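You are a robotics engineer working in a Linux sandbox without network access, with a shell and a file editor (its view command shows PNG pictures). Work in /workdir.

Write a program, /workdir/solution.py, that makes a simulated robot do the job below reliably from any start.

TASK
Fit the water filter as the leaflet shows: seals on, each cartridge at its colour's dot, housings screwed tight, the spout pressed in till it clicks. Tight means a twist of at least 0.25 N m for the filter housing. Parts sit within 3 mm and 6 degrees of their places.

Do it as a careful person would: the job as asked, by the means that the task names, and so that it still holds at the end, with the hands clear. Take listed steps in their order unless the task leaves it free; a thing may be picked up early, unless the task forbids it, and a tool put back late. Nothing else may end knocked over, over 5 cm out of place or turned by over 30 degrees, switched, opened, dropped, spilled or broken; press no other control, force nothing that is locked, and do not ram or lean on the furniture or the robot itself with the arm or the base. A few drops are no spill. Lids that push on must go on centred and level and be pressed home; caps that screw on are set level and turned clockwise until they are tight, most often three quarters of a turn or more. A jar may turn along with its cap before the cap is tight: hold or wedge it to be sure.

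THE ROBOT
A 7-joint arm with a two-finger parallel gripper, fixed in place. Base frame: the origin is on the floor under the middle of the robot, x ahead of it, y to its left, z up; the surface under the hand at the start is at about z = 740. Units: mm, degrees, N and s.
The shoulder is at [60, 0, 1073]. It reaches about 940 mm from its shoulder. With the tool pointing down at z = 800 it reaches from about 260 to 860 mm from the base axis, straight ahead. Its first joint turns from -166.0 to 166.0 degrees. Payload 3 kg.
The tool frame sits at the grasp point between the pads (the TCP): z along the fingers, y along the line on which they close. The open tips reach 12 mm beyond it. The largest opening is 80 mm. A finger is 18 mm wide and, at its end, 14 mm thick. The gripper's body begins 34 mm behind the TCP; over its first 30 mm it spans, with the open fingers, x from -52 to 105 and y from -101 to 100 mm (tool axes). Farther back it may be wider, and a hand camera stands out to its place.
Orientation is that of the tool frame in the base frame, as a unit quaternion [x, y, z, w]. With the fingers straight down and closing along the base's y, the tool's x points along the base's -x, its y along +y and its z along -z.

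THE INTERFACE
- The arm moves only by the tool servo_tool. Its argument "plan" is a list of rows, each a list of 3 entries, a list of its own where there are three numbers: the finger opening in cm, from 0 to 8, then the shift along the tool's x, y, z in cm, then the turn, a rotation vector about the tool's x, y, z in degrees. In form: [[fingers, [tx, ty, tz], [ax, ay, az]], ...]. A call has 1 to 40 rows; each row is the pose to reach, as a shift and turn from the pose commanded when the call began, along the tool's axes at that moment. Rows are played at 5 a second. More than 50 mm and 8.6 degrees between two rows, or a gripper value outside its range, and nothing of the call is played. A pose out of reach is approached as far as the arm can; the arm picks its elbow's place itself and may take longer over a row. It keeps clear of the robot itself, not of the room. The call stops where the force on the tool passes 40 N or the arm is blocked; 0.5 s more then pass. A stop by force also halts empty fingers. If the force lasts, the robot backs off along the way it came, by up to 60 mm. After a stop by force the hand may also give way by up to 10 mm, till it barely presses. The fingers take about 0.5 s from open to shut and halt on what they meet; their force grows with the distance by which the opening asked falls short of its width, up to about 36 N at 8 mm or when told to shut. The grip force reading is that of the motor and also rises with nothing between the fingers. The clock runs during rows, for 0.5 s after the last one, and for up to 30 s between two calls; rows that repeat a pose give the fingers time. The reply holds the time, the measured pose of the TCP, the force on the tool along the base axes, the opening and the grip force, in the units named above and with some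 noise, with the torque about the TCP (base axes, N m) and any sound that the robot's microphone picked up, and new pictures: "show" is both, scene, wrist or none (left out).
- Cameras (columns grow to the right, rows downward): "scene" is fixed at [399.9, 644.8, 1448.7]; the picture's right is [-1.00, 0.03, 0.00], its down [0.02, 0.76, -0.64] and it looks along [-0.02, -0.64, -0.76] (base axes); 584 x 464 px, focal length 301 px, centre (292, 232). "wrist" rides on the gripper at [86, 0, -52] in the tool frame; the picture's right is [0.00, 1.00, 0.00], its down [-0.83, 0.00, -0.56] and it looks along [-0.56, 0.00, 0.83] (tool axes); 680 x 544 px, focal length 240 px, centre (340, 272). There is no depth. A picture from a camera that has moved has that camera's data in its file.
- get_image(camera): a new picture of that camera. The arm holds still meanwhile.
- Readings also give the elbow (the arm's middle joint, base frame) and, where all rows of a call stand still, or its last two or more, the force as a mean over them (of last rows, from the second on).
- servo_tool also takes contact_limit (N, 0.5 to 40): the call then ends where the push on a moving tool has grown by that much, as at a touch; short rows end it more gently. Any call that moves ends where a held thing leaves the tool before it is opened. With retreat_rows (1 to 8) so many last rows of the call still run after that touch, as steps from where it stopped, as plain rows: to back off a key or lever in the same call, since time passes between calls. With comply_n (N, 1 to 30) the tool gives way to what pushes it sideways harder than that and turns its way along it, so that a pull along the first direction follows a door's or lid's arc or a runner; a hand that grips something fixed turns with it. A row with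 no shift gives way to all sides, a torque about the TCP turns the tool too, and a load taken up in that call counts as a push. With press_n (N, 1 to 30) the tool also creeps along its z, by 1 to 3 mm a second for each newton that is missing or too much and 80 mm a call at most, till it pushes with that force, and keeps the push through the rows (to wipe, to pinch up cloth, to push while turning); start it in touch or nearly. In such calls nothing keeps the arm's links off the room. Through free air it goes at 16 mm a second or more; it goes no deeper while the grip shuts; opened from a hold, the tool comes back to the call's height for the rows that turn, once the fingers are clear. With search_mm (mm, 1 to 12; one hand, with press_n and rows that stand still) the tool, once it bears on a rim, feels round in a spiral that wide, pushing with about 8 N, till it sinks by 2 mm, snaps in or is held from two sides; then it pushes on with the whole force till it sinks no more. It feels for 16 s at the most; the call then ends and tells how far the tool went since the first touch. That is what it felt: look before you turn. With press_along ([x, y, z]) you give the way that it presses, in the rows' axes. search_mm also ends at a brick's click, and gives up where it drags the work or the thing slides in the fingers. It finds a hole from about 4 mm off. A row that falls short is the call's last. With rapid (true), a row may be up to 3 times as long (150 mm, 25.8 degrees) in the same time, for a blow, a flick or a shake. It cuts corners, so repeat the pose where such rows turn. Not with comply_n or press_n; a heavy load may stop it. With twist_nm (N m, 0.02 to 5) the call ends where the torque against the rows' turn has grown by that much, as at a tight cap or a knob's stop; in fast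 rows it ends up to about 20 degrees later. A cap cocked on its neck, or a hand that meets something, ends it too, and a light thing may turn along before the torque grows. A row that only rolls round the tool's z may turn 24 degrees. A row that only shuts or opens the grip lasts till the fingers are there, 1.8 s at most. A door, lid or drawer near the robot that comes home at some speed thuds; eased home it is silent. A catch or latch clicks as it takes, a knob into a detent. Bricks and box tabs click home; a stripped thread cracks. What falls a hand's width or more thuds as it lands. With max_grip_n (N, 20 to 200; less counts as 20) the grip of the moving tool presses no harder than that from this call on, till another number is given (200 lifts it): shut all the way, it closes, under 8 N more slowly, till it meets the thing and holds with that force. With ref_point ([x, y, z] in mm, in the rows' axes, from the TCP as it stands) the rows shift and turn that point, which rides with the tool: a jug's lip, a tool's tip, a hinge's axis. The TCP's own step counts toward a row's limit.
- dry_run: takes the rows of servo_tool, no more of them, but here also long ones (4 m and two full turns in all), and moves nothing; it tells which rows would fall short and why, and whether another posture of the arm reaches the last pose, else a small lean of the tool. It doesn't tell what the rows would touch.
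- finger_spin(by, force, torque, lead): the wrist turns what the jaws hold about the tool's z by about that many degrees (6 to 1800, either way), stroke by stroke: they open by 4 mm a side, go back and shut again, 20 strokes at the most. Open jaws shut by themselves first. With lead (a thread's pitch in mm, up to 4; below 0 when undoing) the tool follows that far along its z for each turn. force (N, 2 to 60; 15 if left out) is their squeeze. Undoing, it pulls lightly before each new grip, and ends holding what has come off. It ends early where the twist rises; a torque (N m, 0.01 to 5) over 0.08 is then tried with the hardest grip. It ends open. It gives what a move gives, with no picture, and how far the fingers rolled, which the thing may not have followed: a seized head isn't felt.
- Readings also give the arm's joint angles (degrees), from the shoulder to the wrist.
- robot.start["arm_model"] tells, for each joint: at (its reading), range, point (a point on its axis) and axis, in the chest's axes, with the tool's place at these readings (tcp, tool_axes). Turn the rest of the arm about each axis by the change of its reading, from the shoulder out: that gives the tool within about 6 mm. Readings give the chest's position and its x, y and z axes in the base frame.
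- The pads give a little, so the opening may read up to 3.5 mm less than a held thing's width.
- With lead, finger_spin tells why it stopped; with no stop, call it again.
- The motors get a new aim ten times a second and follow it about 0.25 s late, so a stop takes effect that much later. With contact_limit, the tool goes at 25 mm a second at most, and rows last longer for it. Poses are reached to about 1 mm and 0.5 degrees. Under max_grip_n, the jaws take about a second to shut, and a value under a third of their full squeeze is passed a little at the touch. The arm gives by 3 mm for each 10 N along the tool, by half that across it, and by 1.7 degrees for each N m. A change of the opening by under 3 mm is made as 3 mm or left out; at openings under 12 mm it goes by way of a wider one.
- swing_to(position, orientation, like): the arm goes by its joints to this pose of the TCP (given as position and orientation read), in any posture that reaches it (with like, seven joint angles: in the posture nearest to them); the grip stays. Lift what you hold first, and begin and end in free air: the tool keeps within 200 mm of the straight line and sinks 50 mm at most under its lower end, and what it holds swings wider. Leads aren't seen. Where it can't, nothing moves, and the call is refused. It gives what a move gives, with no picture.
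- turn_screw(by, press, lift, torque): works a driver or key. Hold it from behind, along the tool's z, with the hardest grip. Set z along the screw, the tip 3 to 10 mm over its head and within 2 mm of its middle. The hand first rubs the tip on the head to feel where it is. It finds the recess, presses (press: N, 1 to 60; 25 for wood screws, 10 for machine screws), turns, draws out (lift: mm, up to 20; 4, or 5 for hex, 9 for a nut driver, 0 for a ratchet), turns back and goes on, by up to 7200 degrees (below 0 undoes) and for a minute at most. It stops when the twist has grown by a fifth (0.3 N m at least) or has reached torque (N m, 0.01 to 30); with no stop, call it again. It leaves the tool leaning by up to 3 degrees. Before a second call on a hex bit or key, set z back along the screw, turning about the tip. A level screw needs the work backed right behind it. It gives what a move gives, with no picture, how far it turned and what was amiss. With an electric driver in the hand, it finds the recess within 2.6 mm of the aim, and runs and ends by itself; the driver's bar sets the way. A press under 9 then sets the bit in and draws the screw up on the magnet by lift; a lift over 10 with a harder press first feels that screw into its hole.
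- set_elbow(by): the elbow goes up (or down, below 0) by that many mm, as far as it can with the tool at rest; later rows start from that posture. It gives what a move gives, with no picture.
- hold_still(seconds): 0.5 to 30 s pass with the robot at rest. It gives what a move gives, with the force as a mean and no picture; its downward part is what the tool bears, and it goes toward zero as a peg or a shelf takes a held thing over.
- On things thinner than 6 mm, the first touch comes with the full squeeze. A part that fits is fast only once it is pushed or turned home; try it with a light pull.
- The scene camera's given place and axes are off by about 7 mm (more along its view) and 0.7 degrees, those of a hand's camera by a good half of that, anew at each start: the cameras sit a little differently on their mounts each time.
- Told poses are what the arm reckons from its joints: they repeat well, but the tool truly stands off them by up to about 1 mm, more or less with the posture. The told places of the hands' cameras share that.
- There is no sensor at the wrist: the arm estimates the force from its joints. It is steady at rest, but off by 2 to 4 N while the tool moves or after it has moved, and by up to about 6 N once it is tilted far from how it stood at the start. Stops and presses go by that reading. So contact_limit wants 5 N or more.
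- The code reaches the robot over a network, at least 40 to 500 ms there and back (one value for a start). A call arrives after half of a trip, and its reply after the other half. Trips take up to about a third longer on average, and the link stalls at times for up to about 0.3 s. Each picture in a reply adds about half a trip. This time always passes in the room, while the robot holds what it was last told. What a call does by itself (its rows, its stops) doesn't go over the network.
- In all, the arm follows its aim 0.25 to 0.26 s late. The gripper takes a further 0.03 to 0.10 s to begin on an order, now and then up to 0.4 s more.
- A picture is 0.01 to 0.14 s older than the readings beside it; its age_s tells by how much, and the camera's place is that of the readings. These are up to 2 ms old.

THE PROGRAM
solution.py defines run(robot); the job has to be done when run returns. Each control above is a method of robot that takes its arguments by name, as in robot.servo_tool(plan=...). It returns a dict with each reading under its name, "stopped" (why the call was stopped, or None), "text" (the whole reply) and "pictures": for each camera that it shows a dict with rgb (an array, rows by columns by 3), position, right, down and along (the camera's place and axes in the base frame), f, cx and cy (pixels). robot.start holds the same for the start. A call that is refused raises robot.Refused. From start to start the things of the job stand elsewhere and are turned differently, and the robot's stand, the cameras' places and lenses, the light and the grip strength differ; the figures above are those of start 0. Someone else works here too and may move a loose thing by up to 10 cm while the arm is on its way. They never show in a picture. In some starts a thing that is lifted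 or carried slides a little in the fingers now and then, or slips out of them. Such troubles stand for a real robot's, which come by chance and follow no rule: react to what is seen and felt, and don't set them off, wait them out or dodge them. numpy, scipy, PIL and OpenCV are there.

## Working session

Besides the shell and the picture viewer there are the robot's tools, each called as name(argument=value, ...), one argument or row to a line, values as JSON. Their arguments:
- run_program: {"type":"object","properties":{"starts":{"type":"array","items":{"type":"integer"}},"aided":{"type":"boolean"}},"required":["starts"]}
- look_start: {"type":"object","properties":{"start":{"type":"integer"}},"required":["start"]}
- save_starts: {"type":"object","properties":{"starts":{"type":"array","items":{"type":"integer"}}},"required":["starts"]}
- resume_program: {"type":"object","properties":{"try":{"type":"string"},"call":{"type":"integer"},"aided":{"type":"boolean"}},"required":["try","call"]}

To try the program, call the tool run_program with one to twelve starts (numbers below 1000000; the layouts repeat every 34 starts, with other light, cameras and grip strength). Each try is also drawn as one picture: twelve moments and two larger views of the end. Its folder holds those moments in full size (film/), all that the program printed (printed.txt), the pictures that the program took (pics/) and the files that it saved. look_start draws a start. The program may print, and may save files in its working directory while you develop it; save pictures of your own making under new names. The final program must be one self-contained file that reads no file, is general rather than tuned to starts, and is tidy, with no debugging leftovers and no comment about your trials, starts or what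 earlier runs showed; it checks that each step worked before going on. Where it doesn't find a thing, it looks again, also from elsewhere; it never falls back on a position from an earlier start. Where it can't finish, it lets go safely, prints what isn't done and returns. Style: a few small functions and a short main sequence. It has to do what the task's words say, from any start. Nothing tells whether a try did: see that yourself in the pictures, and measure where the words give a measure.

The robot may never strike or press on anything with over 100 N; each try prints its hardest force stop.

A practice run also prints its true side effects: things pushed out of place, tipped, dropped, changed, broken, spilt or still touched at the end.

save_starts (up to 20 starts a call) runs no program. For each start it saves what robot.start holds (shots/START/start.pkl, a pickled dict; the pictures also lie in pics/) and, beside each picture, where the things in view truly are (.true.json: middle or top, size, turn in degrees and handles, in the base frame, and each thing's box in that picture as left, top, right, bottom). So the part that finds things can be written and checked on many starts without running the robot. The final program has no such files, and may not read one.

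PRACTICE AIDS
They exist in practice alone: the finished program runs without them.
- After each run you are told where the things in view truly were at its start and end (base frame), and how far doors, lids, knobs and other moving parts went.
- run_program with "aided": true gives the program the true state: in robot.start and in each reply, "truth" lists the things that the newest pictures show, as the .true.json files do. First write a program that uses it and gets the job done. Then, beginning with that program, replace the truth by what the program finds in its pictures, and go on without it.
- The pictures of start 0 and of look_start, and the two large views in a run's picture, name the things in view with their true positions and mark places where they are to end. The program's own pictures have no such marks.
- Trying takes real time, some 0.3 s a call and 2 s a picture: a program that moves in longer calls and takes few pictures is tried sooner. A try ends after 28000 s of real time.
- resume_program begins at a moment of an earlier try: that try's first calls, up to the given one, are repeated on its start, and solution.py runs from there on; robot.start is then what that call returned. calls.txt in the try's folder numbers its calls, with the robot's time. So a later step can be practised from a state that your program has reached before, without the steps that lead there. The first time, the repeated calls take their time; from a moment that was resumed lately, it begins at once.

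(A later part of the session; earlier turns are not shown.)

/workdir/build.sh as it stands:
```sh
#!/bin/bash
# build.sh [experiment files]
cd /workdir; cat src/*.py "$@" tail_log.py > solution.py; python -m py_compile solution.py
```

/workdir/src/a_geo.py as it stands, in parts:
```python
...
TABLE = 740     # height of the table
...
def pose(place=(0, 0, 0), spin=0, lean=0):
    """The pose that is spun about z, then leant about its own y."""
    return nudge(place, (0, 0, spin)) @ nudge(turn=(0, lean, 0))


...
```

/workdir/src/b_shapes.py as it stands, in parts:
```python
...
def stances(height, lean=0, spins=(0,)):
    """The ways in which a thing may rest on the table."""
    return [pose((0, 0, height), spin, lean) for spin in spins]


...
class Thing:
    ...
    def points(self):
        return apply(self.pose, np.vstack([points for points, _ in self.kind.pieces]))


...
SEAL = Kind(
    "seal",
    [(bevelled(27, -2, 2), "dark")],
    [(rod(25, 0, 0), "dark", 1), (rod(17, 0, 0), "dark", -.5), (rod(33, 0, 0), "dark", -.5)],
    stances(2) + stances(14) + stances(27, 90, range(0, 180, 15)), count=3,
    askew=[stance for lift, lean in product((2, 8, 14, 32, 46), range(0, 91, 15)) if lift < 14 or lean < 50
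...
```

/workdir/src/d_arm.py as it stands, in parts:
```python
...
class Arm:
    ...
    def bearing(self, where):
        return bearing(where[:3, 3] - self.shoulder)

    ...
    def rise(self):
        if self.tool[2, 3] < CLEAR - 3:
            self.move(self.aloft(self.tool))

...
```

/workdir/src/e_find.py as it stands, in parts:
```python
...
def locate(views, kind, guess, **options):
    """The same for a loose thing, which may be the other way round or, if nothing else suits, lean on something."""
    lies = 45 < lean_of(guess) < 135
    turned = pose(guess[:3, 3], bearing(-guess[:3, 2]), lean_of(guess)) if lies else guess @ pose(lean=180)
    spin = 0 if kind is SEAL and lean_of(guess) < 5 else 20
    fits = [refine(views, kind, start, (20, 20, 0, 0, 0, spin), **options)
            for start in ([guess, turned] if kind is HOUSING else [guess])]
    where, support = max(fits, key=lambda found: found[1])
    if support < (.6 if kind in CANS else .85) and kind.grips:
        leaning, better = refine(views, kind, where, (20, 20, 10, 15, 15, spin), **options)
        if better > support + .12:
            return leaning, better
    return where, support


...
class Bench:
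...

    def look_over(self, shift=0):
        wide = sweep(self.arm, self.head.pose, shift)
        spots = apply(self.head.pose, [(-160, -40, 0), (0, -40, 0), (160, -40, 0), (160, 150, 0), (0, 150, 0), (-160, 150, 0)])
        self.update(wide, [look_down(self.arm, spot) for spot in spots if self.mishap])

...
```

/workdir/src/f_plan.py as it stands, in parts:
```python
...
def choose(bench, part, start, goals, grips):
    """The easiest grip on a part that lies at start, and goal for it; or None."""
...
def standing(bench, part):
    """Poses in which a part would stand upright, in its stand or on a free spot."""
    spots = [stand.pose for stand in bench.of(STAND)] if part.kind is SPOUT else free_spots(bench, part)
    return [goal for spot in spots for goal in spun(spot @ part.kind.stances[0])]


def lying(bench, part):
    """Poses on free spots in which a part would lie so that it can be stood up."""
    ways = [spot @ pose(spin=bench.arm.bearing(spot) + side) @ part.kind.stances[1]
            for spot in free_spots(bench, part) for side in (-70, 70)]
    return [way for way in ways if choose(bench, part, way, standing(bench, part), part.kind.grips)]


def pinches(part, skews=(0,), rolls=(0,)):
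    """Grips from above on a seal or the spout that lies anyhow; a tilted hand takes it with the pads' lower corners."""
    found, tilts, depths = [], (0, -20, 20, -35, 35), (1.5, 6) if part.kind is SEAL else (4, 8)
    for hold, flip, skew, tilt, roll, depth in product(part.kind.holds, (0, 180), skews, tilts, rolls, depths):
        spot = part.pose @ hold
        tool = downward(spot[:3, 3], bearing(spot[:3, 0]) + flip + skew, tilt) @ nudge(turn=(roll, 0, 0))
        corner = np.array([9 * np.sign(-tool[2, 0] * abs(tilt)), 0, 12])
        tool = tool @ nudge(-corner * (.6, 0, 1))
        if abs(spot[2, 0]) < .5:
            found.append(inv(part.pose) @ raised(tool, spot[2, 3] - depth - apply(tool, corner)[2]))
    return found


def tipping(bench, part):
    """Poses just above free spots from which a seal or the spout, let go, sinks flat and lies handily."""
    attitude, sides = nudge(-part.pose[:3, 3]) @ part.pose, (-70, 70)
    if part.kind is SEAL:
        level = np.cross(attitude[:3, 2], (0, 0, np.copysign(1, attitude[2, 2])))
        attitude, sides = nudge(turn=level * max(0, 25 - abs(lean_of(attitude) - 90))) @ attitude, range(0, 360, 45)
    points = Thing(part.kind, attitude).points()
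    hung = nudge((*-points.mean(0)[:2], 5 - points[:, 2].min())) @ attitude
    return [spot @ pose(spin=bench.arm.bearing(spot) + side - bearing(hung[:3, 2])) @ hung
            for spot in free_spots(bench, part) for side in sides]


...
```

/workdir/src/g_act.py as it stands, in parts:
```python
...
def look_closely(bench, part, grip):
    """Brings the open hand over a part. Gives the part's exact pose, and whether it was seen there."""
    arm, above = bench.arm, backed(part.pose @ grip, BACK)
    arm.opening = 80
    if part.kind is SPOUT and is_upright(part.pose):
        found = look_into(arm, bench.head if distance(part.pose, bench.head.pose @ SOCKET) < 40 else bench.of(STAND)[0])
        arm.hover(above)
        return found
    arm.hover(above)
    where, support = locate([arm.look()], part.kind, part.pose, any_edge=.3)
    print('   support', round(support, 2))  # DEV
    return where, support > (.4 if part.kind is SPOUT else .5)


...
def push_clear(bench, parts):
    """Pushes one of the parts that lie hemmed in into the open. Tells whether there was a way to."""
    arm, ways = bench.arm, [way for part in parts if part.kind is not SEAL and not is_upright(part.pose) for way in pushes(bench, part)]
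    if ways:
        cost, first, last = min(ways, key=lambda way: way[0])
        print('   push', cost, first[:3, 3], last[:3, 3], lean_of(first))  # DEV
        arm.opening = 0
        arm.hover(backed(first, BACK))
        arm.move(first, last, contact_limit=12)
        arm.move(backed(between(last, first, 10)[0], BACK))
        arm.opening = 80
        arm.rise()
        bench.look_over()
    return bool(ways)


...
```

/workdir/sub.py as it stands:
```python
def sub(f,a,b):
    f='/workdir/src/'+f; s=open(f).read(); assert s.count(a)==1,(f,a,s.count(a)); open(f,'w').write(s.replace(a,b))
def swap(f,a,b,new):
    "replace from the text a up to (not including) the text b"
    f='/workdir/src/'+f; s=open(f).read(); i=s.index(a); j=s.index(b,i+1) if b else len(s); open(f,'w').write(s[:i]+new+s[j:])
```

```bash
cd /workdir && cat sub.py; python - <<'E'
from sub import *
sub('e_find.py','''    def look_over(self, shift=0):
        wide''','''    def look_over(self, shift=0):
        self.arm.opening = 80
        self.arm.rise()
        wide''')
sub('g_act.py','''        arm.opening = 80
        arm.rise()
        bench.look_over()
    return bool(ways)''','''        bench.look_over()
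    return bool(ways)''')
E
for s in 3 7 2; do echo == $s; grep -v "^   loose\|spout in" runs/028_start$s/dbg.txt | cut -c1-170; done
```

```text
def sub(f,a,b):
    f='/workdir/src/'+f; s=open(f).read(); assert s.count(a)==1,(f,a,s.count(a)); open(f,'w').write(s.replace(a,b))
def swap(f,a,b,new):
    "replace from the text a up to (not including) the text b"
    f='/workdir/src/'+f; s=open(f).read(); i=s.index(a); j=s.index(b,i+1) if b else len(s); open(f,'w').write(s[:i]+new+s[j:])
== 3
calib [-5.53 -0.49 -0.15  2.11  1.11 -9.44 -0.14  0.03  0.12] 0.89
[29] spout
   choose spo 7 1/0/75 0/0/347
   take spout [750.93 124.93 747.  ] moved [-0.41 -0.06  0.  ] T[ 1.7 -0.4  0.4] tilt 1/1 yaw 1.0
   carry at 935
   DROPPED [((204, 27, 8), 93)]
A try failed: dropped
[81] spout
   choose spo 62 20/0/346 20/0/26
   support 0.62
   take spout [706.81 152.07 751.6 ] moved [0.46 1.33 0.  ] T[-0.3 -1.8  0.1] tilt 93/93 yaw -179.6
   carry at 845
   lowered [ 0.01  0.48 -4.3 ] [-0.1, 2.5, -0.9] T[ 2.2 -0.4  0.5] tilt 93/93 yaw -178.9
   choose spo 0 0/0/26 0/0/26
   support 0.63
   take spout [326.87 396.02 748.21] moved [-0.3   2.13 -3.39] T[-3.5 -7.4 14.3] tilt 93/97 yaw 177.6
A try failed: there is no way to take the spout
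[179] spout
   choose spo 0 0/0/26 0/0/26
   support 0.72
   take spout [326.96 395.93 747.71] moved [-0.5   1.76 -3.89] T[-3.8 -7.8 15.8] tilt 93/97 yaw 177.5
A try failed: there is no way to take the spout
[221] spout
   choose spo 0 0/0/26 0/0/26
   support 0.64
   take spout [326.71 396.67 748.07] moved [-1.23  2.83 -3.53] T[-2.7 -6.6 11.6] tilt 93/96 yaw 178.0
A try failed: there is no way to take the spout
[263] spout
   choose spo 0 0/0/26 0/0/26
   support 0.55
   take spout [325.58 393.6  751.6 ] moved [-1.85 -0.23  0.  ] T[ 0.4 -0.4  0.1] tilt 93/93 yaw 179.7
   carry at 740
   lowered [ 0.42  0.14 -3.9 ] [-2.0, 0.4, -1.4] T[ 2.1 -0.1  0.6] tilt 94/93 yaw -171.0
   choose spo 0 0/0/26 0/0/26
   support 0.59
   take spout [290.88 437.83 751.6 ] moved [-2.87  1.63  0.  ] T[ 1.3 -0.9  0.1] tilt 93/93 yaw -179.7
   carry at 740
   lowered [ 0.24 -0.08 -4.  ] [-1.1, 0.2, -0.4] T[ 2.5 -0.6 -0.4] tilt 93/93 yaw -177.7
   choose spo 104 38/0/289 55/1/54
   support 0.63
   take spout [344.36 383.77 751.6 ] moved [-0.15  0.94  0.  ] T[ 0.9 -0.8  0.1] tilt 93/93 yaw -179.0
   carry at 935
   #388 servo_tool [749.  115.3 841.3] 7.8 stopped in row 10: the force on the tool changed by as much as was asked; the commanded po 
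   lowered [ 0.06  0.07 -0.77] [0.1, 0.7, 1.2] T[ 0.1 -0.6  1. ] tilt 1/1 yaw -0.7
   choose spo 10 1/0/143 0/0/347
   take spout [750.94 124.54 747.  ] moved [ 0.09 -0.03  0.  ] T[1.9 1.3 0.4] tilt 1/1 yaw 0.9
   carry at 740
   #448 servo_tool [625.8 135.6 898.6] 8.5 stopped in row 10: the force on the tool changed by as much as was asked; the commanded po 
   lowered [ 0.19  0.17 -0.2 ] [-0.9, 1.4, 1.5] T[0.2 0.5 0.9] tilt 0/0 yaw -1.0
   press 15 [626.6 136.1 898.5] None [-4.1, 0.9, 14.8] T[ 0.5  0.6 -0.3] tilt 0/0 yaw -1.0
   #450 servo_tool [626.3 136.1 897.7] 8.5 None snap
   press 20 [626.3 136.1 897.7] snap [-7.2, -0.2, 18.5] T[ 0.5  0.6 -0.3] tilt 0/0 yaw -1.0
all done; drops 1
== 7
calib [-1.16  3.13 -0.23  0.29  1.23  3.    0.04 -0.01  0.27] 0.88
[29] spout
   choose spo 5 1/0/67 0/0/356
   take spout [725.22  25.87 747.  ] moved [-0.18 -0.07  0.  ] T[-0.1 -1.4  0.4] tilt 1/1 yaw 0.1
   carry at 935
   DROPPED [((124, -80, 29), 113)]
A try failed: dropped
[83] spout
   choose spo 8 0/0/339 0/0/111
   support 0.63
   take spout [635.07  81.35 780.71] moved [ 0.6  -1.78  0.  ] T[-4.2 -0.6  6.7] tilt 113/105 yaw 178.7
   carry at 860
   lowered [-0.1  -0.51 -3.52] [0.1, -0.4, -0.2] T[ 4.5 -1.6  7.7] tilt 113/105 yaw 176.1
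   choose spo 63 38/0/286 55/1/100
   support 0.69
   take spout [286.67 476.21 745.82] moved [-0.47  0.11 -5.78] T[0.8 0.9 0.7] tilt 93/93 yaw -179.8
   #149 servo_tool [383.3 437.2 760.1] 24.6 stopped in row 4: the force on the tool changed by as much as was asked; the commanded pos 
A try failed: the hand met something on its way to the spout
[190] spout
   choose spo 123 38/0/287 55/1/102
   support 0.5
   take spout [287.62 474.67 751.6 ] moved [ 0.42 -0.13  0.  ] T[-0.   0.7  0.1] tilt 93/93 yaw 178.7
   carry at 905
   #210 servo_tool [725.1  18.1 864.7] 7.8 stopped in row 2: the force on the tool changed by as much as was asked; the commanded pos 
   lowered [-0.07  0.77 23.11] [1.1, 1.2, 0.9] T[-1.5  6.7 -2.6] tilt 4/2 yaw -8.0
   #214 servo_tool [725.4  16.2 864.5] 7.8 stopped in row 2: the force on the tool changed by as much as was asked; the commanded pos 
   lowered [-0.22  0.82 22.91] [0.9, 0.3, -0.6] T[-1.7  5.7 -1.6] tilt 4/1 yaw -8.1
   #220 servo_tool [724.7  20.2 864.5] 7.8 stopped in row 2: the force on the tool changed by as much as was asked; the commanded pos 
   lowered [-0.02  0.92 22.91] [0.3, -0.5, 0.4] T[-1.1  6.6 -2.5] tilt 4/2 yaw -8.1
   #226 servo_tool [723.3  16.8 864.3] 7.8 stopped in row 2: the force on the tool changed by as much as was asked; the commanded pos 
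   lowered [ 0.08 -0.08 22.71] [0.9, -0.5, 0.8] T[-1.7  6.  -2.3] tilt 4/2 yaw -8.0
   #232 servo_tool [727.   17.6 864.2] 7.8 stopped in row 2: the force on the tool changed by as much as was asked; the commanded pos 
   lowered [-0.11 -0.18 22.61] [0.9, -1.0, -0.1] T[-1.4  6.1 -2.1] tilt 4/2 yaw -8.0
   #236 servo_tool [726.5  13.4 863.7] 7.8 stopped in row 2: the force on the tool changed by as much as was asked; the commanded pos 
   lowered [ 0.43 -0.03 22.11] [2.0, 0.1, -0.7] T[-1.8  6.5 -1.8] tilt 4/1 yaw -8.1
   #241 servo_tool [723.6  21.7 864.1] 7.8 stopped in row 2: the force on the tool changed by as much as was asked; the commanded pos 
   lowered [-0.67  0.47 22.51] [0.0, -0.8, 0.3] T[-1.8  6.3 -1.2] tilt 4/1 yaw -8.1
A try failed: the spout does not go down to its place
   carry at 905
   #252 servo_tool [378.2 443.3 755.3] 7.8 stopped in row 10: the force on the tool changed by as much as was asked; the commanded po 
   lowered [ 0.66 -0.9   0.1 ] [-0.8, 0.0, -1.8] T[-1.7  0.6  0.2] tilt 93/93 yaw 152.7
[291] spout
   choose spo 123 38/0/287 55/1/102
   support 0.51
   take spout [286.48 474.22 751.6 ] moved [-0.19  1.23  0.  ] T[0.1 0.  0.1] tilt 93/93 yaw 178.7
   carry at 905
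   #308 servo_tool [725.4  17.1 843. ] 7.8 stopped in row 10: the force on the tool changed by as much as was asked; the commanded po 
   lowered [0.49 0.5  0.91] [0.6, 0.5, 0.9] T[-0.6 -0.9 -0.5] tilt 0/1 yaw -0.2
   choose spo 3 1/0/17 0/0/356
   take spout [723.47  25.06 747.  ] moved [ 0.23 -0.13  0.  ] T[-0.3 -1.   0.4] tilt 1/1 yaw -0.7
   carry at 935
   #367 servo_tool [626.8  36.1 898.7] 9.0 stopped in row 10: the force on the tool changed by as much as was asked; the commanded po 
   lowered [0.12 0.18 0.19] [-0.4, 1.3, 2.0] T[-1.  -1.1  0.5] tilt 0/0 yaw -0.3
   press 15 [627.7  36.3 898.7] None [-3.3, 1.9, 12.1] T[0.2 0.1 0.7] tilt 1/0 yaw -0.1
   press 20 [627.8  36.4 898.6] None [-4.1, 1.4, 19.2] T[0.2 0.1 0.7] tilt 1/0 yaw -0.1
   press 25 [628.3  36.5 898.5] None [-5.3, 1.3, 25.2] T[0.2 0.1 0.7] tilt 1/0 yaw -0.1
   #371 servo_tool [628.   36.4 897.6] 9.0 None snap
   press 30 [628.   36.4 897.6] snap [-7.4, 0.2, 30.2] T[ 0.2  0.1 -0.3] tilt 1/0 yaw -0.1
all done; drops 1
== 2
calib [ 4.26  7.58  0.46 -6.42  5.09 -0.16 -0.45 -0.07 -0.48] 0.87
[31] spout
   choose spo 6 1/0/66 0/0/346
   take spout [ 633.88 -416.21  747.  ] moved [0.26 0.11 0.  ] T[-0.1 -1.3  0.4] tilt 1/1 yaw 0.7
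   carry at 920
   DROPPED [((154, -88, 8), 93)]
A try failed: dropped
[86] spout
   choose spo 73 20/0/42 20/0/336
   support 0.67
   take spout [ 515.22 -334.01  751.6 ] moved [-0.2   0.63  0.  ] T[-0.3  0.7  0.1] tilt 93/93 yaw -179.6
   carry at 875
   lowered [-0.17  0.13 -3.71] [-2.3, 0.2, -0.3] T[2.  2.7 2. ] tilt 94/93 yaw -127.4
   choose spo 1 0/0/64 0/0/67
   support 0.54
   take spout [ 180.84 -479.22  738.84] moved [  1.3    0.1  -12.76] T[-0.3 -1.2  6.5] tilt 93/87 yaw -178.4
   carry at 740
   lowered [ 0.08  0.55 -3.86] [-0.6, -0.4, -0.8] T[ 6.1 -3.   6.2] tilt 99/93 yaw -163.8
   choose spo 1 0/0/75 0/0/67
   support 0.71
   take spout [ 190.43 -414.15  727.09] moved [  2.87   2.67 -24.51] T[-1.2 -2.  12.4] tilt 93/85 yaw -178.3
   #205 servo_tool [ 293.5 -383.9  754.8] 24.1 stopped in row 6: the force on the tool changed by as much as was asked; the commanded pos 
A try failed: the hand met something on its way to the spout
[246] spout
   choose spo 1 0/0/77 0/0/68
   support 0.55
   take spout [ 187.64 -417.02  751.6 ] moved [0.52 0.25 0.  ] T[ 1.1 -0.3  0.1] tilt 93/93 yaw -179.4
   carry at 740
   lowered [ 0.32 -0.2  -4.31] [-0.6, 1.5, 1.0] T[ 0.6  0.5 -0.5] tilt 93/93 yaw -166.3
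   choose spo 1 0/0/68 0/0/67
   support 0.55
   take spout [ 164.81 -470.33  751.6 ] moved [0.3  1.09 0.  ] T[0.6 0.4 0.1] tilt 93/93 yaw -179.1
   carry at 740
   lowered [ 0.15 -0.16 -4.2 ] [-1.6, 0.2, -0.1] T[ 4.6 -2.3  0.3] tilt 93/93 yaw -152.7
   choose spo 1 0/0/74 0/0/67
   support 0.51
   take spout [ 186.23 -495.54  751.6 ] moved [-0.49  1.17  0.  ] T[ 1.8 -0.4  0.1] tilt 93/93 yaw 179.9
   carry at 740
   lowered [ 0.13 -0.28 -4.1 ] [0.7, 0.8, -0.7] T[ 4. -2.  0.] tilt 93/93 yaw -161.9
   choose spo 1 0/0/72 0/0/67
   support 0.55
   take spout [ 169.55 -475.77  751.6 ] moved [0.27 1.54 0.  ] T[0.4 0.1 0.1] tilt 93/93 yaw -179.8
   carry at 740
   lowered [-0.07 -0.16 -4.41] [1.9, 0.2, -1.2] T[ 3.3 -1.3  0.4] tilt 94/93 yaw -145.7
   choose spo 160 48/0/72 45/1/49
   support 0.55
   take spout [ 206.24 -525.64  751.6 ] moved [ 0.62 -0.1   0.  ] T[ 0.4 -1.4  0.1] tilt 93/93 yaw -178.9
   carry at 950
   #490 servo_tool [ 625.9 -420.8  841.9] 7.6 stopped in row 10: the force on the tool changed by as much as was asked; the commanded po 
   lowered [ 0.19 -0.4   0.01] [-1.0, -0.4, 1.2] T[-0.9 -0.2  0.5] tilt 1/2 yaw -1.0
   choose spo 10 1/0/137 0/0/346
   take spout [ 633.25 -416.63  747.  ] moved [0.05 0.23 0.  ] T[ 0.8 -0.2  0.4] tilt 1/1 yaw 1.4
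   carry at 920
   #548 servo_tool [ 573.5 -311.7  917.9] 8.4 stopped in row 2: the force on the tool changed by as much as was asked; the commanded pos 
   lowered [-0.23  0.33 18.71] [0.3, 0.8, -0.5] T[-1.7  0.1  0. ] tilt 1/0 yaw 0.2
   #553 servo_tool [ 572.1 -310.3  918. ] 8.4 stopped in row 2: the force on the tool changed by as much as was asked; the commanded pos 
   lowered [-0.21  0.32 18.81] [-0.3, 0.2, 1.1] T[-1.3  0.6  0.9] tilt 1/0 yaw 0.0
   #558 servo_tool [ 575.2 -313.6  899.4] 8.4 stopped in row 10: the force on the tool changed by as much as was asked; the commanded po 
   lowered [ 0.06 -0.15  0.21] [-0.3, 0.6, 0.7] T[-0.6  0.4  0.4] tilt 1/0 yaw -1.0
   press 15 [ 575.6 -313.4  899.1] None [-3.2, 2.1, 14.5] T[ 1.  -0.7  0.7] tilt 1/0 yaw -1.0
   #560 servo_tool [ 574.5 -312.7  898. ] 8.4 None snap
   press 20 [ 574.5 -312.7  898. ] snap [-9.9, 5.9, 19.9] T[ 0.   0.3 -0.3] tilt 0/0 yaw -1.0
all done; drops 1
```

```bash
cd /workdir && python - <<'E'
from sub import *
sub('e_find.py','''        if better > support + .12:
''','''        if better > support + .12 and Thing(kind, leaning).points()[:, 2].min() > TABLE - 3:
''')
swap('f_plan.py','def lying(bench, part):','def pinches(','''def can_be_stood(bench, part, ways):
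    """Those of the ways to lie from which a part can be stood up."""
    return [way for way in ways if choose(bench, part, way, standing(bench, part), part.kind.grips)]


def lying(bench, part):
    """Poses on free spots in which a cartridge or a housing would lie handily."""
    return can_be_stood(bench, part, [spot @ pose(spin=bench.arm.bearing(spot) + side) @ part.kind.stances[1]
                                      for spot in free_spots(bench, part) for side in (-70, 70)])


''')
sub('f_plan.py','''    return [spot @ pose(spin=bench.arm.bearing(spot) + side - bearing(hung[:3, 2])) @ hung
            for spot in free_spots(bench, part) for side in sides]
''','''    ways = [spot @ pose(spin=bench.arm.bearing(spot) + side - bearing(hung[:3, 2])) @ hung
            for spot in free_spots(bench, part) for side in sides]
    return ways if part.kind is SEAL else can_be_stood(bench, part, ways) or ways
''')
E
./build.sh; cat plan.py | head -60
```

```text
"""dev: dry planning on all layouts.  plan.py steps [starts]"""
from rl import *
import io,contextlib
from functools import partial
LAY=pickle.load(open('lay.pkl','rb')); KINDS={k.name:k for k in (REST,STAND,SEAL,HOUSING,SPOUT,*CARTRIDGES.values())}
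def bench_of(i):
    D=LAY[i]; b=Bench.__new__(Bench); b.head=Thing(HEAD,D['head']); b.leaflet=Thing(LEAFLET,D['leaflet']); b.dots=('white','black','orange'); b.edges=D['edges']
    b.fitted=[]; b.held=None; b.mishap=False; b.misses=[]; b.loose=[Thing(KINDS[n],w.copy()) for n,w in D['things']]
    for rest, seal in product(b.of(REST), b.of(SEAL)):
        seal.pose = pose(seal.pose[:3, 3], bearing(rest.pose[:3, 0]) + np.copysign(90, (inv(rest.pose) @ seal.pose)[0, 3]))
    class R: start=D['start']
    b.arm=Arm(R); return b
import re
def dry(i,which):
    b=bench_of(i); t0=time.time(); out=['%d'%i]; G=globals(); f=io.StringIO()
    def take_(bench,part,grip):
        choose(bench,part,part.pose,[GOAL[0]]) if 0 else 0
        out.append(f.getvalue().splitlines()[-1].split('choose ')[1]); bench.loose.remove(part); return True
    def push_(bench,parts):
        ways=[(w,part) for part in parts if not is_upright(part.pose) for w in pushes(bench,part)]
        if ways:
            (c,a,z),part=min(ways,key=lambda w:w[0][0]); part.pose=nudge((z-a)[:3,3]*60/66)@part.pose
            out.append('PUSH %d h%d t%d'%(c,a[2,3]-TABLE,180-lean_of(a)))
        return bool(ways)
    B=bring.__globals__; B.update(take=take_,lower=lambda *a:0,release=lambda *a:0,push_clear=push_)
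    with contextlib.redirect_stdout(f):
      for k,st in enumerate(steps(b)):
        todo=[(kk,s) for p,kk,s in st]; n=0
        while todo and n<5:
            n+=1; kind,seat=todo.pop(0)
            if str(k) not in which: b.loose.remove(b.of(kind)[0]); b.fitted.append(Thing(kind,seat)); continue
            goals=[seat] if kind is SPOUT else spun(raised(seat,{SEAL:17,HOUSING:6}.get(kind,0)))
            try:
                if k==1 and n==1: bring(b,HOUSING)
                bring(b,kind,goals); b.fitted.append(Thing(kind,seat))
            except Trouble as t: out.append('!!'+str(t)[:16]); todo.append((kind,seat))
    return re.sub(r' \d+/\d+/\d+ \d+/\d+/\d+','',' |'.join(out))+' %.0fs'%(time.time()-t0)
if __name__=='__main__':
    from multiprocessing import Pool
    ids=[int(a) for a in sys.argv[2:]] or range(34)
    with Pool(2) as p:
        for o in p.imap(partial(dry,which=sys.argv[1]),ids): print(o,flush=True)
```

run_program(
  starts=[114,115,116,117,118,119,120,121,122,123,124,125],
  aided=true,
)

```text
start 114: the program ran to its end; ended at 917 s after 402 calls; force stops 0; side effects: none; picture: runs/029_start114/film.png
truly, at the start (base frame, mm): black seal middle [760.0, 366.0, 754.0], turned -90.0 degrees; white cartridge middle [541.0, 451.0, 775.0], turned -14.0 degrees; black seal middle [760.0, 286.0, 754.0], turned -90.0 degrees; black cartridge middle [660.0, 387.0, 775.0], turned -112.0 degrees; black seal middle [761.0, 206.0, 754.0], turned -90.0 degrees; orange cartridge middle [468.0, 280.0, 775.0], turned -77.0 degrees; filter housing middle [461.0, 110.0, 767.0], turned -15.0 degrees; filter housing middle [584.0, -211.0, 767.0], turned 171.0 degrees; filter housing middle [707.0, -93.0, 767.0], turned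 90.0 degrees; spout middle [723.0, 9.0, 818.0], turned -13.0 degrees
truly, at the end (base frame, mm): black seal middle [638.0, 276.0, 772.0], turned -89.0 degrees; white cartridge middle [637.0, 275.0, 821.0], turned -30.0 degrees; black seal middle [638.0, 189.0, 772.0], turned -91.0 degrees; black cartridge middle [638.0, 190.0, 821.0], turned -121.0 degrees; orange cartridge middle [638.0, 105.0, 821.0], turned -98.0 degrees; filter housing middle [638.0, 275.0, 825.0], turned -39.0 degrees; filter housing middle [638.0, 190.0, 825.0], turned 82.0 degrees; filter housing middle [638.0, 105.0, 825.0], turned -67.0 degrees; spout middle [610.0, 35.0, 841.0], turned -90.0 degrees; spout stand middle [729.0, 38.0, 754.0], turned -103.0 degrees; leaflet middle [918.0, 37.0, 873.0], turned -87.0 degrees; seal rest middle [760.0, 286.0, 746.0], turned -90.0 degrees
A try failed: the housing is not where it was

start 115: the program ran to its end; ended at 1454 s after 680 calls; force stops 0; side effects: none; picture: runs/029_start115/film.png
truly, at the start (base frame, mm): black seal middle [769.0, 453.0, 754.0], turned -109.0 degrees; white cartridge middle [649.0, 675.0, 775.0], turned 20.0 degrees; black seal middle [742.0, 378.0, 754.0], turned -109.0 degrees; black cartridge middle [705.0, 594.0, 775.0], turned 120.0 degrees; black seal middle [715.0, 303.0, 754.0], turned -109.0 degrees; orange cartridge middle [530.0, 583.0, 775.0], turned -159.0 degrees; filter housing middle [453.0, 81.0, 767.0], turned 73.0 degrees; filter housing middle [618.0, -139.0, 767.0], turned -135.0 degrees; filter housing middle [717.0, -5.0, 767.0], turned -128.0 degrees; spout middle [749.0, 112.0, 818.0], turned 2.0 degrees
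truly, at the end (base frame, mm): black seal middle [638.0, 376.0, 772.0], turned -108.0 degrees; white cartridge middle [707.0, 665.0, 758.0], turned 77.0 degrees; black seal middle [638.0, 289.0, 772.0], turned -111.0 degrees; black cartridge middle [638.0, 290.0, 821.0], turned 0.0 degrees; black seal middle [638.0, 205.0, 772.0], turned -120.0 degrees; orange cartridge middle [677.0, 262.0, 805.0], turned 170.0 degrees; filter housing middle [439.0, 262.0, 790.0], turned -30.0 degrees; filter housing middle [601.0, -207.0, 790.0], turned -90.0 degrees; filter housing middle [677.0, -48.0, 790.0], turned -75.0 degrees; spout middle [749.0, 112.0, 818.0], turned 2.0 degrees; seal rest middle [742.0, 378.0, 746.0], turned -109.0 degrees; leaflet middle [929.0, 265.0, 873.0], turned -89.0 degrees; spout stand middle [748.0, 142.0, 754.0], turned -88.0 degrees
A try failed: stopped in row 1: the held thing left the tool; the commanded pose is now the measured one
A try failed: the black cartridge is not home
A try failed: the orange cartridge is not home
A try failed: there is no way to take the white cartridge
A try failed: no orange cartridge was found
A try failed: there is no way to take the white cartridge
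A try failed: no orange cartridge was found
A try failed: there is no way to take the white cartridge
A try failed: no orange cartridge was found
A try failed: there is no way to take the white cartridge
A try failed: no orange cartridge was found
A try failed: there is no way to take the white cartridge
Not done: cartridges, housings, spout (too many tries failed)

start 116: the program ran to its end; ended at 826 s after 350 calls; force stops 0; side effects: none; picture: runs/029_start116/film.png
truly, at the start (base frame, mm): black seal middle [816.0, 239.0, 754.0], turned -102.0 degrees; white cartridge middle [592.0, 458.0, 775.0], turned 31.0 degrees; black seal middle [799.0, 161.0, 754.0], turned -102.0 degrees; black cartridge middle [807.0, 360.0, 775.0], turned 54.0 degrees; black seal middle [782.0, 83.0, 754.0], turned -102.0 degrees; orange cartridge middle [633.0, 287.0, 775.0], turned 162.0 degrees; filter housing middle [570.0, 14.0, 767.0], turned -81.0 degrees; filter housing middle [596.0, -190.0, 767.0], turned 89.0 degrees; filter housing middle [744.0, -185.0, 767.0], turned 17.0 degrees; spout middle [772.0, -59.0, 818.0], turned 1.0 degrees
truly, at the end (base frame, mm): black seal middle [689.0, 225.0, 772.0], turned -90.0 degrees; white cartridge middle [688.0, 225.0, 821.0], turned 15.0 degrees; black seal middle [688.0, 139.0, 772.0], turned -105.0 degrees; black cartridge middle [688.0, 140.0, 821.0], turned 38.0 degrees; orange cartridge middle [688.0, 55.0, 821.0], turned 141.0 degrees; filter housing middle [688.0, 225.0, 825.0], turned -55.0 degrees; filter housing middle [688.0, 140.0, 825.0], turned -60.0 degrees; filter housing middle [688.0, 55.0, 825.0], turned -76.0 degrees; spout middle [660.0, -15.0, 841.0], turned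 -91.0 degrees; spout stand middle [772.0, -29.0, 754.0], turned -89.0 degrees; seal rest middle [799.0, 161.0, 746.0], turned -102.0 degrees; leaflet middle [975.0, 101.0, 873.0], turned -92.0 degrees

start 117: the program ran to its end; ended at 1267 s after 563 calls; force stops 0; side effects: none; picture: runs/029_start117/film.png
truly, at the start (base frame, mm): black seal middle [749.0, 151.0, 754.0], turned -101.0 degrees; white cartridge middle [494.0, 193.0, 775.0], turned 68.0 degrees; black seal middle [734.0, 72.0, 754.0], turned -101.0 degrees; black cartridge middle [608.0, 209.0, 775.0], turned -152.0 degrees; black seal middle [719.0, -7.0, 754.0], turned -101.0 degrees; orange cartridge middle [486.0, 132.0, 775.0], turned 89.0 degrees; filter housing middle [460.0, -337.0, 767.0], turned 7.0 degrees; filter housing middle [702.0, -451.0, 767.0], turned 110.0 degrees; filter housing middle [588.0, -356.0, 767.0], turned -180.0 degrees; spout middle [742.0, -218.0, 818.0], turned 1.0 degrees; seal rest middle [734.0, 72.0, 746.0], turned -101.0 degrees
truly, at the end (base frame, mm): 
A try failed: the housing is not where it was
A try failed: stopped in row 8: the held thing left the tool; the commanded pose is now the measured one
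A try failed: there is no way to take the white cartridge

start 118: the program ran to its end; ended at 904 s after 449 calls; force stops 0; side effects: none; picture: runs/029_start118/film.png
truly, at the start (base frame, mm): black seal middle [730.0, 261.0, 754.0], turned -94.0 degrees; white cartridge middle [736.0, 451.0, 775.0], turned -121.0 degrees; black seal middle [725.0, 182.0, 754.0], turned -94.0 degrees; black cartridge middle [740.0, 348.0, 775.0], turned -122.0 degrees; black seal middle [719.0, 102.0, 754.0], turned -94.0 degrees; orange cartridge middle [493.0, 193.0, 775.0], turned 145.0 degrees; filter housing middle [473.0, -165.0, 767.0], turned -95.0 degrees; filter housing middle [725.0, -350.0, 767.0], turned -172.0 degrees; filter housing middle [716.0, -247.0, 767.0], turned -180.0 degrees; spout middle [755.0, -123.0, 818.0], turned -3.0 degrees; spout stand middle [757.0, -93.0, 754.0], turned -93.0 degrees
truly, at the end (base frame, mm): black seal middle [639.0, 175.0, 772.0], turned -109.0 degrees; white cartridge middle [638.0, 175.0, 821.0], turned -130.0 degrees; black seal middle [637.0, 90.0, 772.0], turned -107.0 degrees; black cartridge middle [638.0, 90.0, 821.0], turned -130.0 degrees; black seal middle [637.0, 5.0, 772.0], turned -108.0 degrees; orange cartridge middle [639.0, 5.0, 821.0], turned 117.0 degrees; filter housing middle [638.0, 175.0, 825.0], turned -47.0 degrees; filter housing middle [638.0, 90.0, 825.0], turned -110.0 degrees; filter housing middle [638.0, 5.0, 825.0], turned -86.0 degrees; spout middle [610.0, -65.0, 841.0], turned -90.0 degrees; spout stand middle [756.0, -93.0, 754.0], turned -92.0 degrees; leaflet middle [919.0, 16.0, 873.0], turned -91.0 degrees; seal rest middle [725.0, 182.0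, 746.0], turned -94.0 degrees
A try failed: the housing is not where it was

start 119: the program ran to its end; ended at 1460 s after 595 calls; force stops 0; side effects: none; picture: runs/029_start119/film.png
truly, at the start (base frame, mm): black seal middle [808.0, 278.0, 754.0], turned -89.0 degrees; white cartridge middle [772.0, 405.0, 775.0], turned 21.0 degrees; black seal middle [810.0, 198.0, 754.0], turned -89.0 degrees; black cartridge middle [740.0, 289.0, 775.0], turned 127.0 degrees; black seal middle [811.0, 118.0, 754.0], turned -89.0 degrees; orange cartridge middle [608.0, 427.0, 775.0], turned -134.0 degrees; filter housing middle [620.0, -105.0, 767.0], turned 40.0 degrees; filter housing middle [720.0, -264.0, 767.0], turned 47.0 degrees; filter housing middle [762.0, -132.0, 767.0], turned 0.0 degrees; spout middle [805.0, -37.0, 818.0], turned 2.0 degrees
truly, at the end (base frame, mm): white cartridge middle [688.0, 225.0, 821.0], turned 11.0 degrees; black seal middle [689.0, 225.0, 772.0], turned -90.0 degrees; black cartridge middle [688.0, 140.0, 821.0], turned 119.0 degrees; black seal middle [688.0, 139.0, 772.0], turned -79.0 degrees; orange cartridge middle [688.0, 55.0, 821.0], turned -160.0 degrees; filter housing middle [688.0, 140.0, 825.0], turned -31.0 degrees; filter housing middle [688.0, 55.0, 825.0], turned -33.0 degrees; filter housing middle [688.0, 225.0, 825.0], turned -45.0 degrees; spout middle [660.0, -15.0, 841.0], turned -90.0 degrees; spout stand middle [804.0, -7.0, 754.0], turned -87.0 degrees; seal rest middle [810.0, 183.0, 746.0], turned -89.0 degrees; leaflet middle [969.0, 116.0, 873.0], turned -91.0 degrees
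A try failed: the hand met something on its way to the seal
A try failed: the hand met something on its way to the seal
A try failed: stopped in row 3: the held thing left the tool; the commanded pose is now the measured one
A try failed: the housing is not where it was

start 120: the program ran to its end; ended at 1743 s after 827 calls; force stops 0; side effects: none; picture: runs/029_start120/film.png
truly, at the start (base frame, mm): black seal middle [762.0, 191.0, 754.0], turned -92.0 degrees; white cartridge middle [538.0, 271.0, 775.0], turned -99.0 degrees; black seal middle [759.0, 111.0, 754.0], turned -92.0 degrees; black cartridge middle [692.0, 235.0, 775.0], turned -75.0 degrees; black seal middle [755.0, 31.0, 754.0], turned -92.0 degrees; orange cartridge middle [623.0, 291.0, 775.0], turned 71.0 degrees; filter housing middle [505.0, -134.0, 767.0], turned -164.0 degrees; filter housing middle [629.0, -321.0, 767.0], turned -93.0 degrees; filter housing middle [675.0, -185.0, 767.0], turned -48.0 degrees; spout middle [760.0, -110.0, 818.0], turned 0.0 degrees
truly, at the end (base frame, mm): white cartridge middle [638.0, 175.0, 821.0], turned -111.0 degrees; black cartridge middle [638.0, 90.0, 821.0], turned -92.0 degrees; orange cartridge middle [638.0, 4.0, 821.0], turned 50.0 degrees; filter housing middle [638.0, 5.0, 825.0], turned -82.0 degrees; filter housing middle [638.0, 90.0, 825.0], turned -45.0 degrees; filter housing middle [638.0, 175.0, 825.0], turned -51.0 degrees; spout middle [854.0, -113.0, 749.0], turned -46.0 degrees; spout stand middle [759.0, -80.0, 754.0], turned -90.0 degrees; seal rest middle [763.0, 124.0, 746.0], turned -93.0 degrees; leaflet middle [914.0, 104.0, 873.0], turned -90.0 degrees
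A try failed: the hand met something on its way to the seal
A try failed: stopped in row 1: the held thing left the tool; the commanded pose is now the measured one
A try failed: there is no way to take the spout
A try failed: there is no way to take the spout
A try failed: there is no way to take the spout
A try failed: there is no way to take the spout
A try failed: there is no way to take the spout
A try failed: there is no way to take the spout
A try failed: there is no way to take the spout
A try failed: there is no way to take the spout
A try failed: there is no way to take the spout
A try failed: there is no way to take the spout
A try failed: there is no way to take the spout
Not done: spout (too many tries failed)

start 121: the program ran to its end; ended at 769 s after 307 calls; force stops 0; side effects: none; picture: runs/029_start121/film.png
truly, at the start (base frame, mm): black seal middle [757.0, 312.0, 754.0], turned -92.0 degrees; white cartridge middle [547.0, 458.0, 775.0], turned 166.0 degrees; black seal middle [755.0, 232.0, 754.0], turned -92.0 degrees; black cartridge middle [631.0, 475.0, 775.0], turned -17.0 degrees; black seal middle [752.0, 152.0, 754.0], turned -92.0 degrees; orange cartridge middle [547.0, 264.0, 775.0], turned 54.0 degrees; filter housing middle [558.0, -80.0, 767.0], turned -139.0 degrees; filter housing middle [723.0, -199.0, 767.0], turned -166.0 degrees; filter housing middle [736.0, -109.0, 790.0], turned -92.0 degrees; spout middle [727.0, -2.0, 818.0], turned -18.0 degrees
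truly, at the end (base frame, mm): black seal middle [638.0, 275.0, 772.0], turned -90.0 degrees; white cartridge middle [638.0, 275.0, 821.0], turned 149.0 degrees; black seal middle [637.0, 191.0, 772.0], turned -90.0 degrees; black cartridge middle [638.0, 190.0, 821.0], turned -48.0 degrees; black seal middle [637.0, 105.0, 772.0], turned -91.0 degrees; orange cartridge middle [638.0, 105.0, 821.0], turned 50.0 degrees; filter housing middle [638.0, 190.0, 825.0], turned -47.0 degrees; filter housing middle [638.0, 105.0, 825.0], turned -53.0 degrees; filter housing middle [638.0, 275.0, 825.0], turned -61.0 degrees; spout middle [610.0, 36.0, 841.0], turned -91.0 degrees; spout stand middle [736.0, 26.0, 754.0], turned -108.0 degrees; seal rest middle [754.0, 232.0, 746.0], turned -92.0 degrees; leaflet middle [922.0, 162.0, 873.0], turned -91.0 degrees

start 122: the program ran to its end; ended at 705 s after 310 calls; force stops 0; side effects: none; picture: runs/029_start122/film.png
truly, at the start (base frame, mm): black seal middle [750.0, 306.0, 754.0], turned -97.0 degrees; white cartridge middle [468.0, 452.0, 775.0], turned 102.0 degrees; black seal middle [740.0, 226.0, 754.0], turned -97.0 degrees; black cartridge middle [560.0, 285.0, 775.0], turned -75.0 degrees; black seal middle [731.0, 147.0, 754.0], turned -97.0 degrees; orange cartridge middle [454.0, 258.0, 775.0], turned -87.0 degrees; filter housing middle [517.0, -53.0, 767.0], turned 2.0 degrees; filter housing middle [564.0, -211.0, 767.0], turned 102.0 degrees; filter housing middle [783.0, -92.0, 790.0], turned -127.0 degrees; spout middle [744.0, 9.0, 818.0], turned 9.0 degrees; spout stand middle [740.0, 39.0, 754.0], turned -81.0 degrees
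truly, at the end (base frame, mm): black seal middle [638.0, 275.0, 772.0], turned -90.0 degrees; white cartridge middle [638.0, 275.0, 821.0], turned 76.0 degrees; black seal middle [638.0, 190.0, 772.0], turned -109.0 degrees; black cartridge middle [638.0, 190.0, 821.0], turned -49.0 degrees; orange cartridge middle [638.0, 105.0, 821.0], turned -102.0 degrees; filter housing middle [638.0, 105.0, 825.0], turned -60.0 degrees; filter housing middle [638.0, 190.0, 825.0], turned -48.0 degrees; filter housing middle [638.0, 275.0, 825.0], turned -99.0 degrees; spout middle [610.0, 35.0, 841.0], turned -90.0 degrees; spout stand middle [739.0, 39.0, 754.0], turned -80.0 degrees; seal rest middle [740.0, 226.0, 746.0], turned -97.0 degrees; leaflet middle [920.0, 190.0, 873.0], turned -90.0 degrees

start 123: the program ran to its end; ended at 820 s after 374 calls; force stops 0; side effects: none; picture: runs/029_start123/film.png
truly, at the start (base frame, mm): black seal middle [746.0, 295.0, 754.0], turned -89.0 degrees; white cartridge middle [542.0, 559.0, 775.0], turned 118.0 degrees; black seal middle [747.0, 215.0, 754.0], turned -89.0 degrees; black cartridge middle [642.0, 463.0, 775.0], turned -47.0 degrees; black seal middle [748.0, 135.0, 754.0], turned -89.0 degrees; orange cartridge middle [457.0, 250.0, 775.0], turned 118.0 degrees; filter housing middle [513.0, -101.0, 767.0], turned -6.0 degrees; filter housing middle [698.0, -181.0, 790.0], turned -79.0 degrees; filter housing middle [672.0, -81.0, 767.0], turned -120.0 degrees; spout middle [767.0, -1.0, 818.0], turned 3.0 degrees
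truly, at the end (base frame, mm): black seal middle [638.0, 276.0, 772.0], turned -89.0 degrees; white cartridge middle [638.0, 275.0, 821.0], turned 92.0 degrees; black cartridge middle [638.0, 190.0, 821.0], turned -64.0 degrees; orange cartridge middle [638.0, 106.0, 821.0], turned 98.0 degrees; filter housing middle [638.0, 190.0, 825.0], turned -47.0 degrees; filter housing middle [638.0, 275.0, 825.0], turned -36.0 degrees; filter housing middle [638.0, 105.0, 825.0], turned -57.0 degrees; spout middle [610.0, 36.0, 841.0], turned -91.0 degrees; spout stand middle [765.0, 29.0, 754.0], turned -86.0 degrees; seal rest middle [749.0, 214.0, 746.0], turned -90.0 degrees; leaflet middle [923.0, 236.0, 873.0], turned -91.0 degrees
A try failed: the housing is not where it was

start 124: the program ran to its end; ended at 1741 s after 783 calls; force stops 3, the hardest at 40 N; side effects: none; picture: runs/029_start124/film.png
truly, at the start (base frame, mm): black seal middle [773.0, 336.0, 754.0], turned -96.0 degrees; white cartridge middle [647.0, 481.0, 775.0], turned 127.0 degrees; black seal middle [765.0, 256.0, 754.0], turned -96.0 degrees; black cartridge middle [564.0, 379.0, 775.0], turned 173.0 degrees; black seal middle [756.0, 177.0, 754.0], turned -96.0 degrees; orange cartridge middle [461.0, 322.0, 775.0], turned 82.0 degrees; filter housing middle [417.0, 56.0, 767.0], turned 116.0 degrees; filter housing middle [597.0, -256.0, 767.0], turned 46.0 degrees; filter housing middle [752.0, -133.0, 767.0], turned -150.0 degrees; spout middle [734.0, 7.0, 818.0], turned 5.0 degrees
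truly, at the end (base frame, mm): black seal middle [638.0, 276.0, 772.0], turned -84.0 degrees; white cartridge middle [638.0, 275.0, 821.0], turned 121.0 degrees; black seal middle [637.0, 190.0, 772.0], turned -90.0 degrees; black cartridge middle [638.0, 190.0, 821.0], turned 156.0 degrees; orange cartridge middle [638.0, 105.0, 821.0], turned 51.0 degrees; filter housing middle [638.0, 275.0, 825.0], turned 150.0 degrees; filter housing middle [638.0, 105.0, 825.0], turned -155.0 degrees; filter housing middle [638.0, 190.0, 825.0], turned 175.0 degrees; spout middle [610.0, 35.0, 841.0], turned -90.0 degrees; spout stand middle [731.0, 36.0, 754.0], turned -85.0 degrees; seal rest middle [763.0, 257.0, 746.0], turned -96.0 degrees; leaflet middle [918.0, 209.0, 873.0], turned -90.0 degrees
A try failed: the seal slipped out of the fingers
A try failed: the housing is not where it was
A try failed: stopped in row 1: the held thing left the tool; the commanded pose is now the measured one
A try failed: the housing does not go down to its place
A try failed: stopped in row 1: the held thing left the tool; the commanded pose is now the measured one

start 125: the program ran to its end; ended at 1092 s after 463 calls; force stops 0; side effects: none; picture: runs/029_start125/film.png
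truly, at the start (base frame, mm): black seal middle [772.0, 404.0, 754.0], turned -90.0 degrees; white cartridge middle [567.0, 522.0, 775.0], turned 126.0 degrees; black seal middle [772.0, 324.0, 754.0], turned -90.0 degrees; black cartridge middle [711.0, 550.0, 775.0], turned 161.0 degrees; black seal middle [772.0, 244.0, 754.0], turned -90.0 degrees; orange cartridge middle [427.0, 431.0, 775.0], turned -47.0 degrees; filter housing middle [463.0, 21.0, 767.0], turned -143.0 degrees; filter housing middle [682.0, -143.0, 767.0], turned -16.0 degrees; filter housing middle [692.0, 2.0, 767.0], turned -84.0 degrees; spout middle [758.0, 104.0, 818.0], turned 0.0 degrees; spout stand middle [758.0, 134.0, 754.0], turned -90.0 degrees
truly, at the end (base frame, mm): black seal middle [637.0, 375.0, 772.0], turned -90.0 degrees; white cartridge middle [638.0, 375.0, 821.0], turned 120.0 degrees; black seal middle [637.0, 290.0, 772.0], turned -90.0 degrees; black cartridge middle [638.0, 290.0, 821.0], turned -68.0 degrees; orange cartridge middle [638.0, 205.0, 821.0], turned -75.0 degrees; filter housing middle [638.0, 205.0, 825.0], turned -100.0 degrees; filter housing middle [638.0, 290.0, 825.0], turned -51.0 degrees; filter housing middle [638.0, 375.0, 825.0], turned 152.0 degrees; spout middle [610.0, 135.0, 841.0], turned -90.0 degrees; spout stand middle [757.0, 133.0, 754.0], turned -91.0 degrees; seal rest middle [771.0, 330.0, 746.0], turned -89.0 degrees; leaflet middle [920.0, 294.0, 873.0], turned -93.0 degrees
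A try failed: stopped in row 3: the held thing left the tool; the commanded pose is now the measured one
A try failed: stopped in row 3: the held thing left the tool; the commanded pose is now the measured one
```

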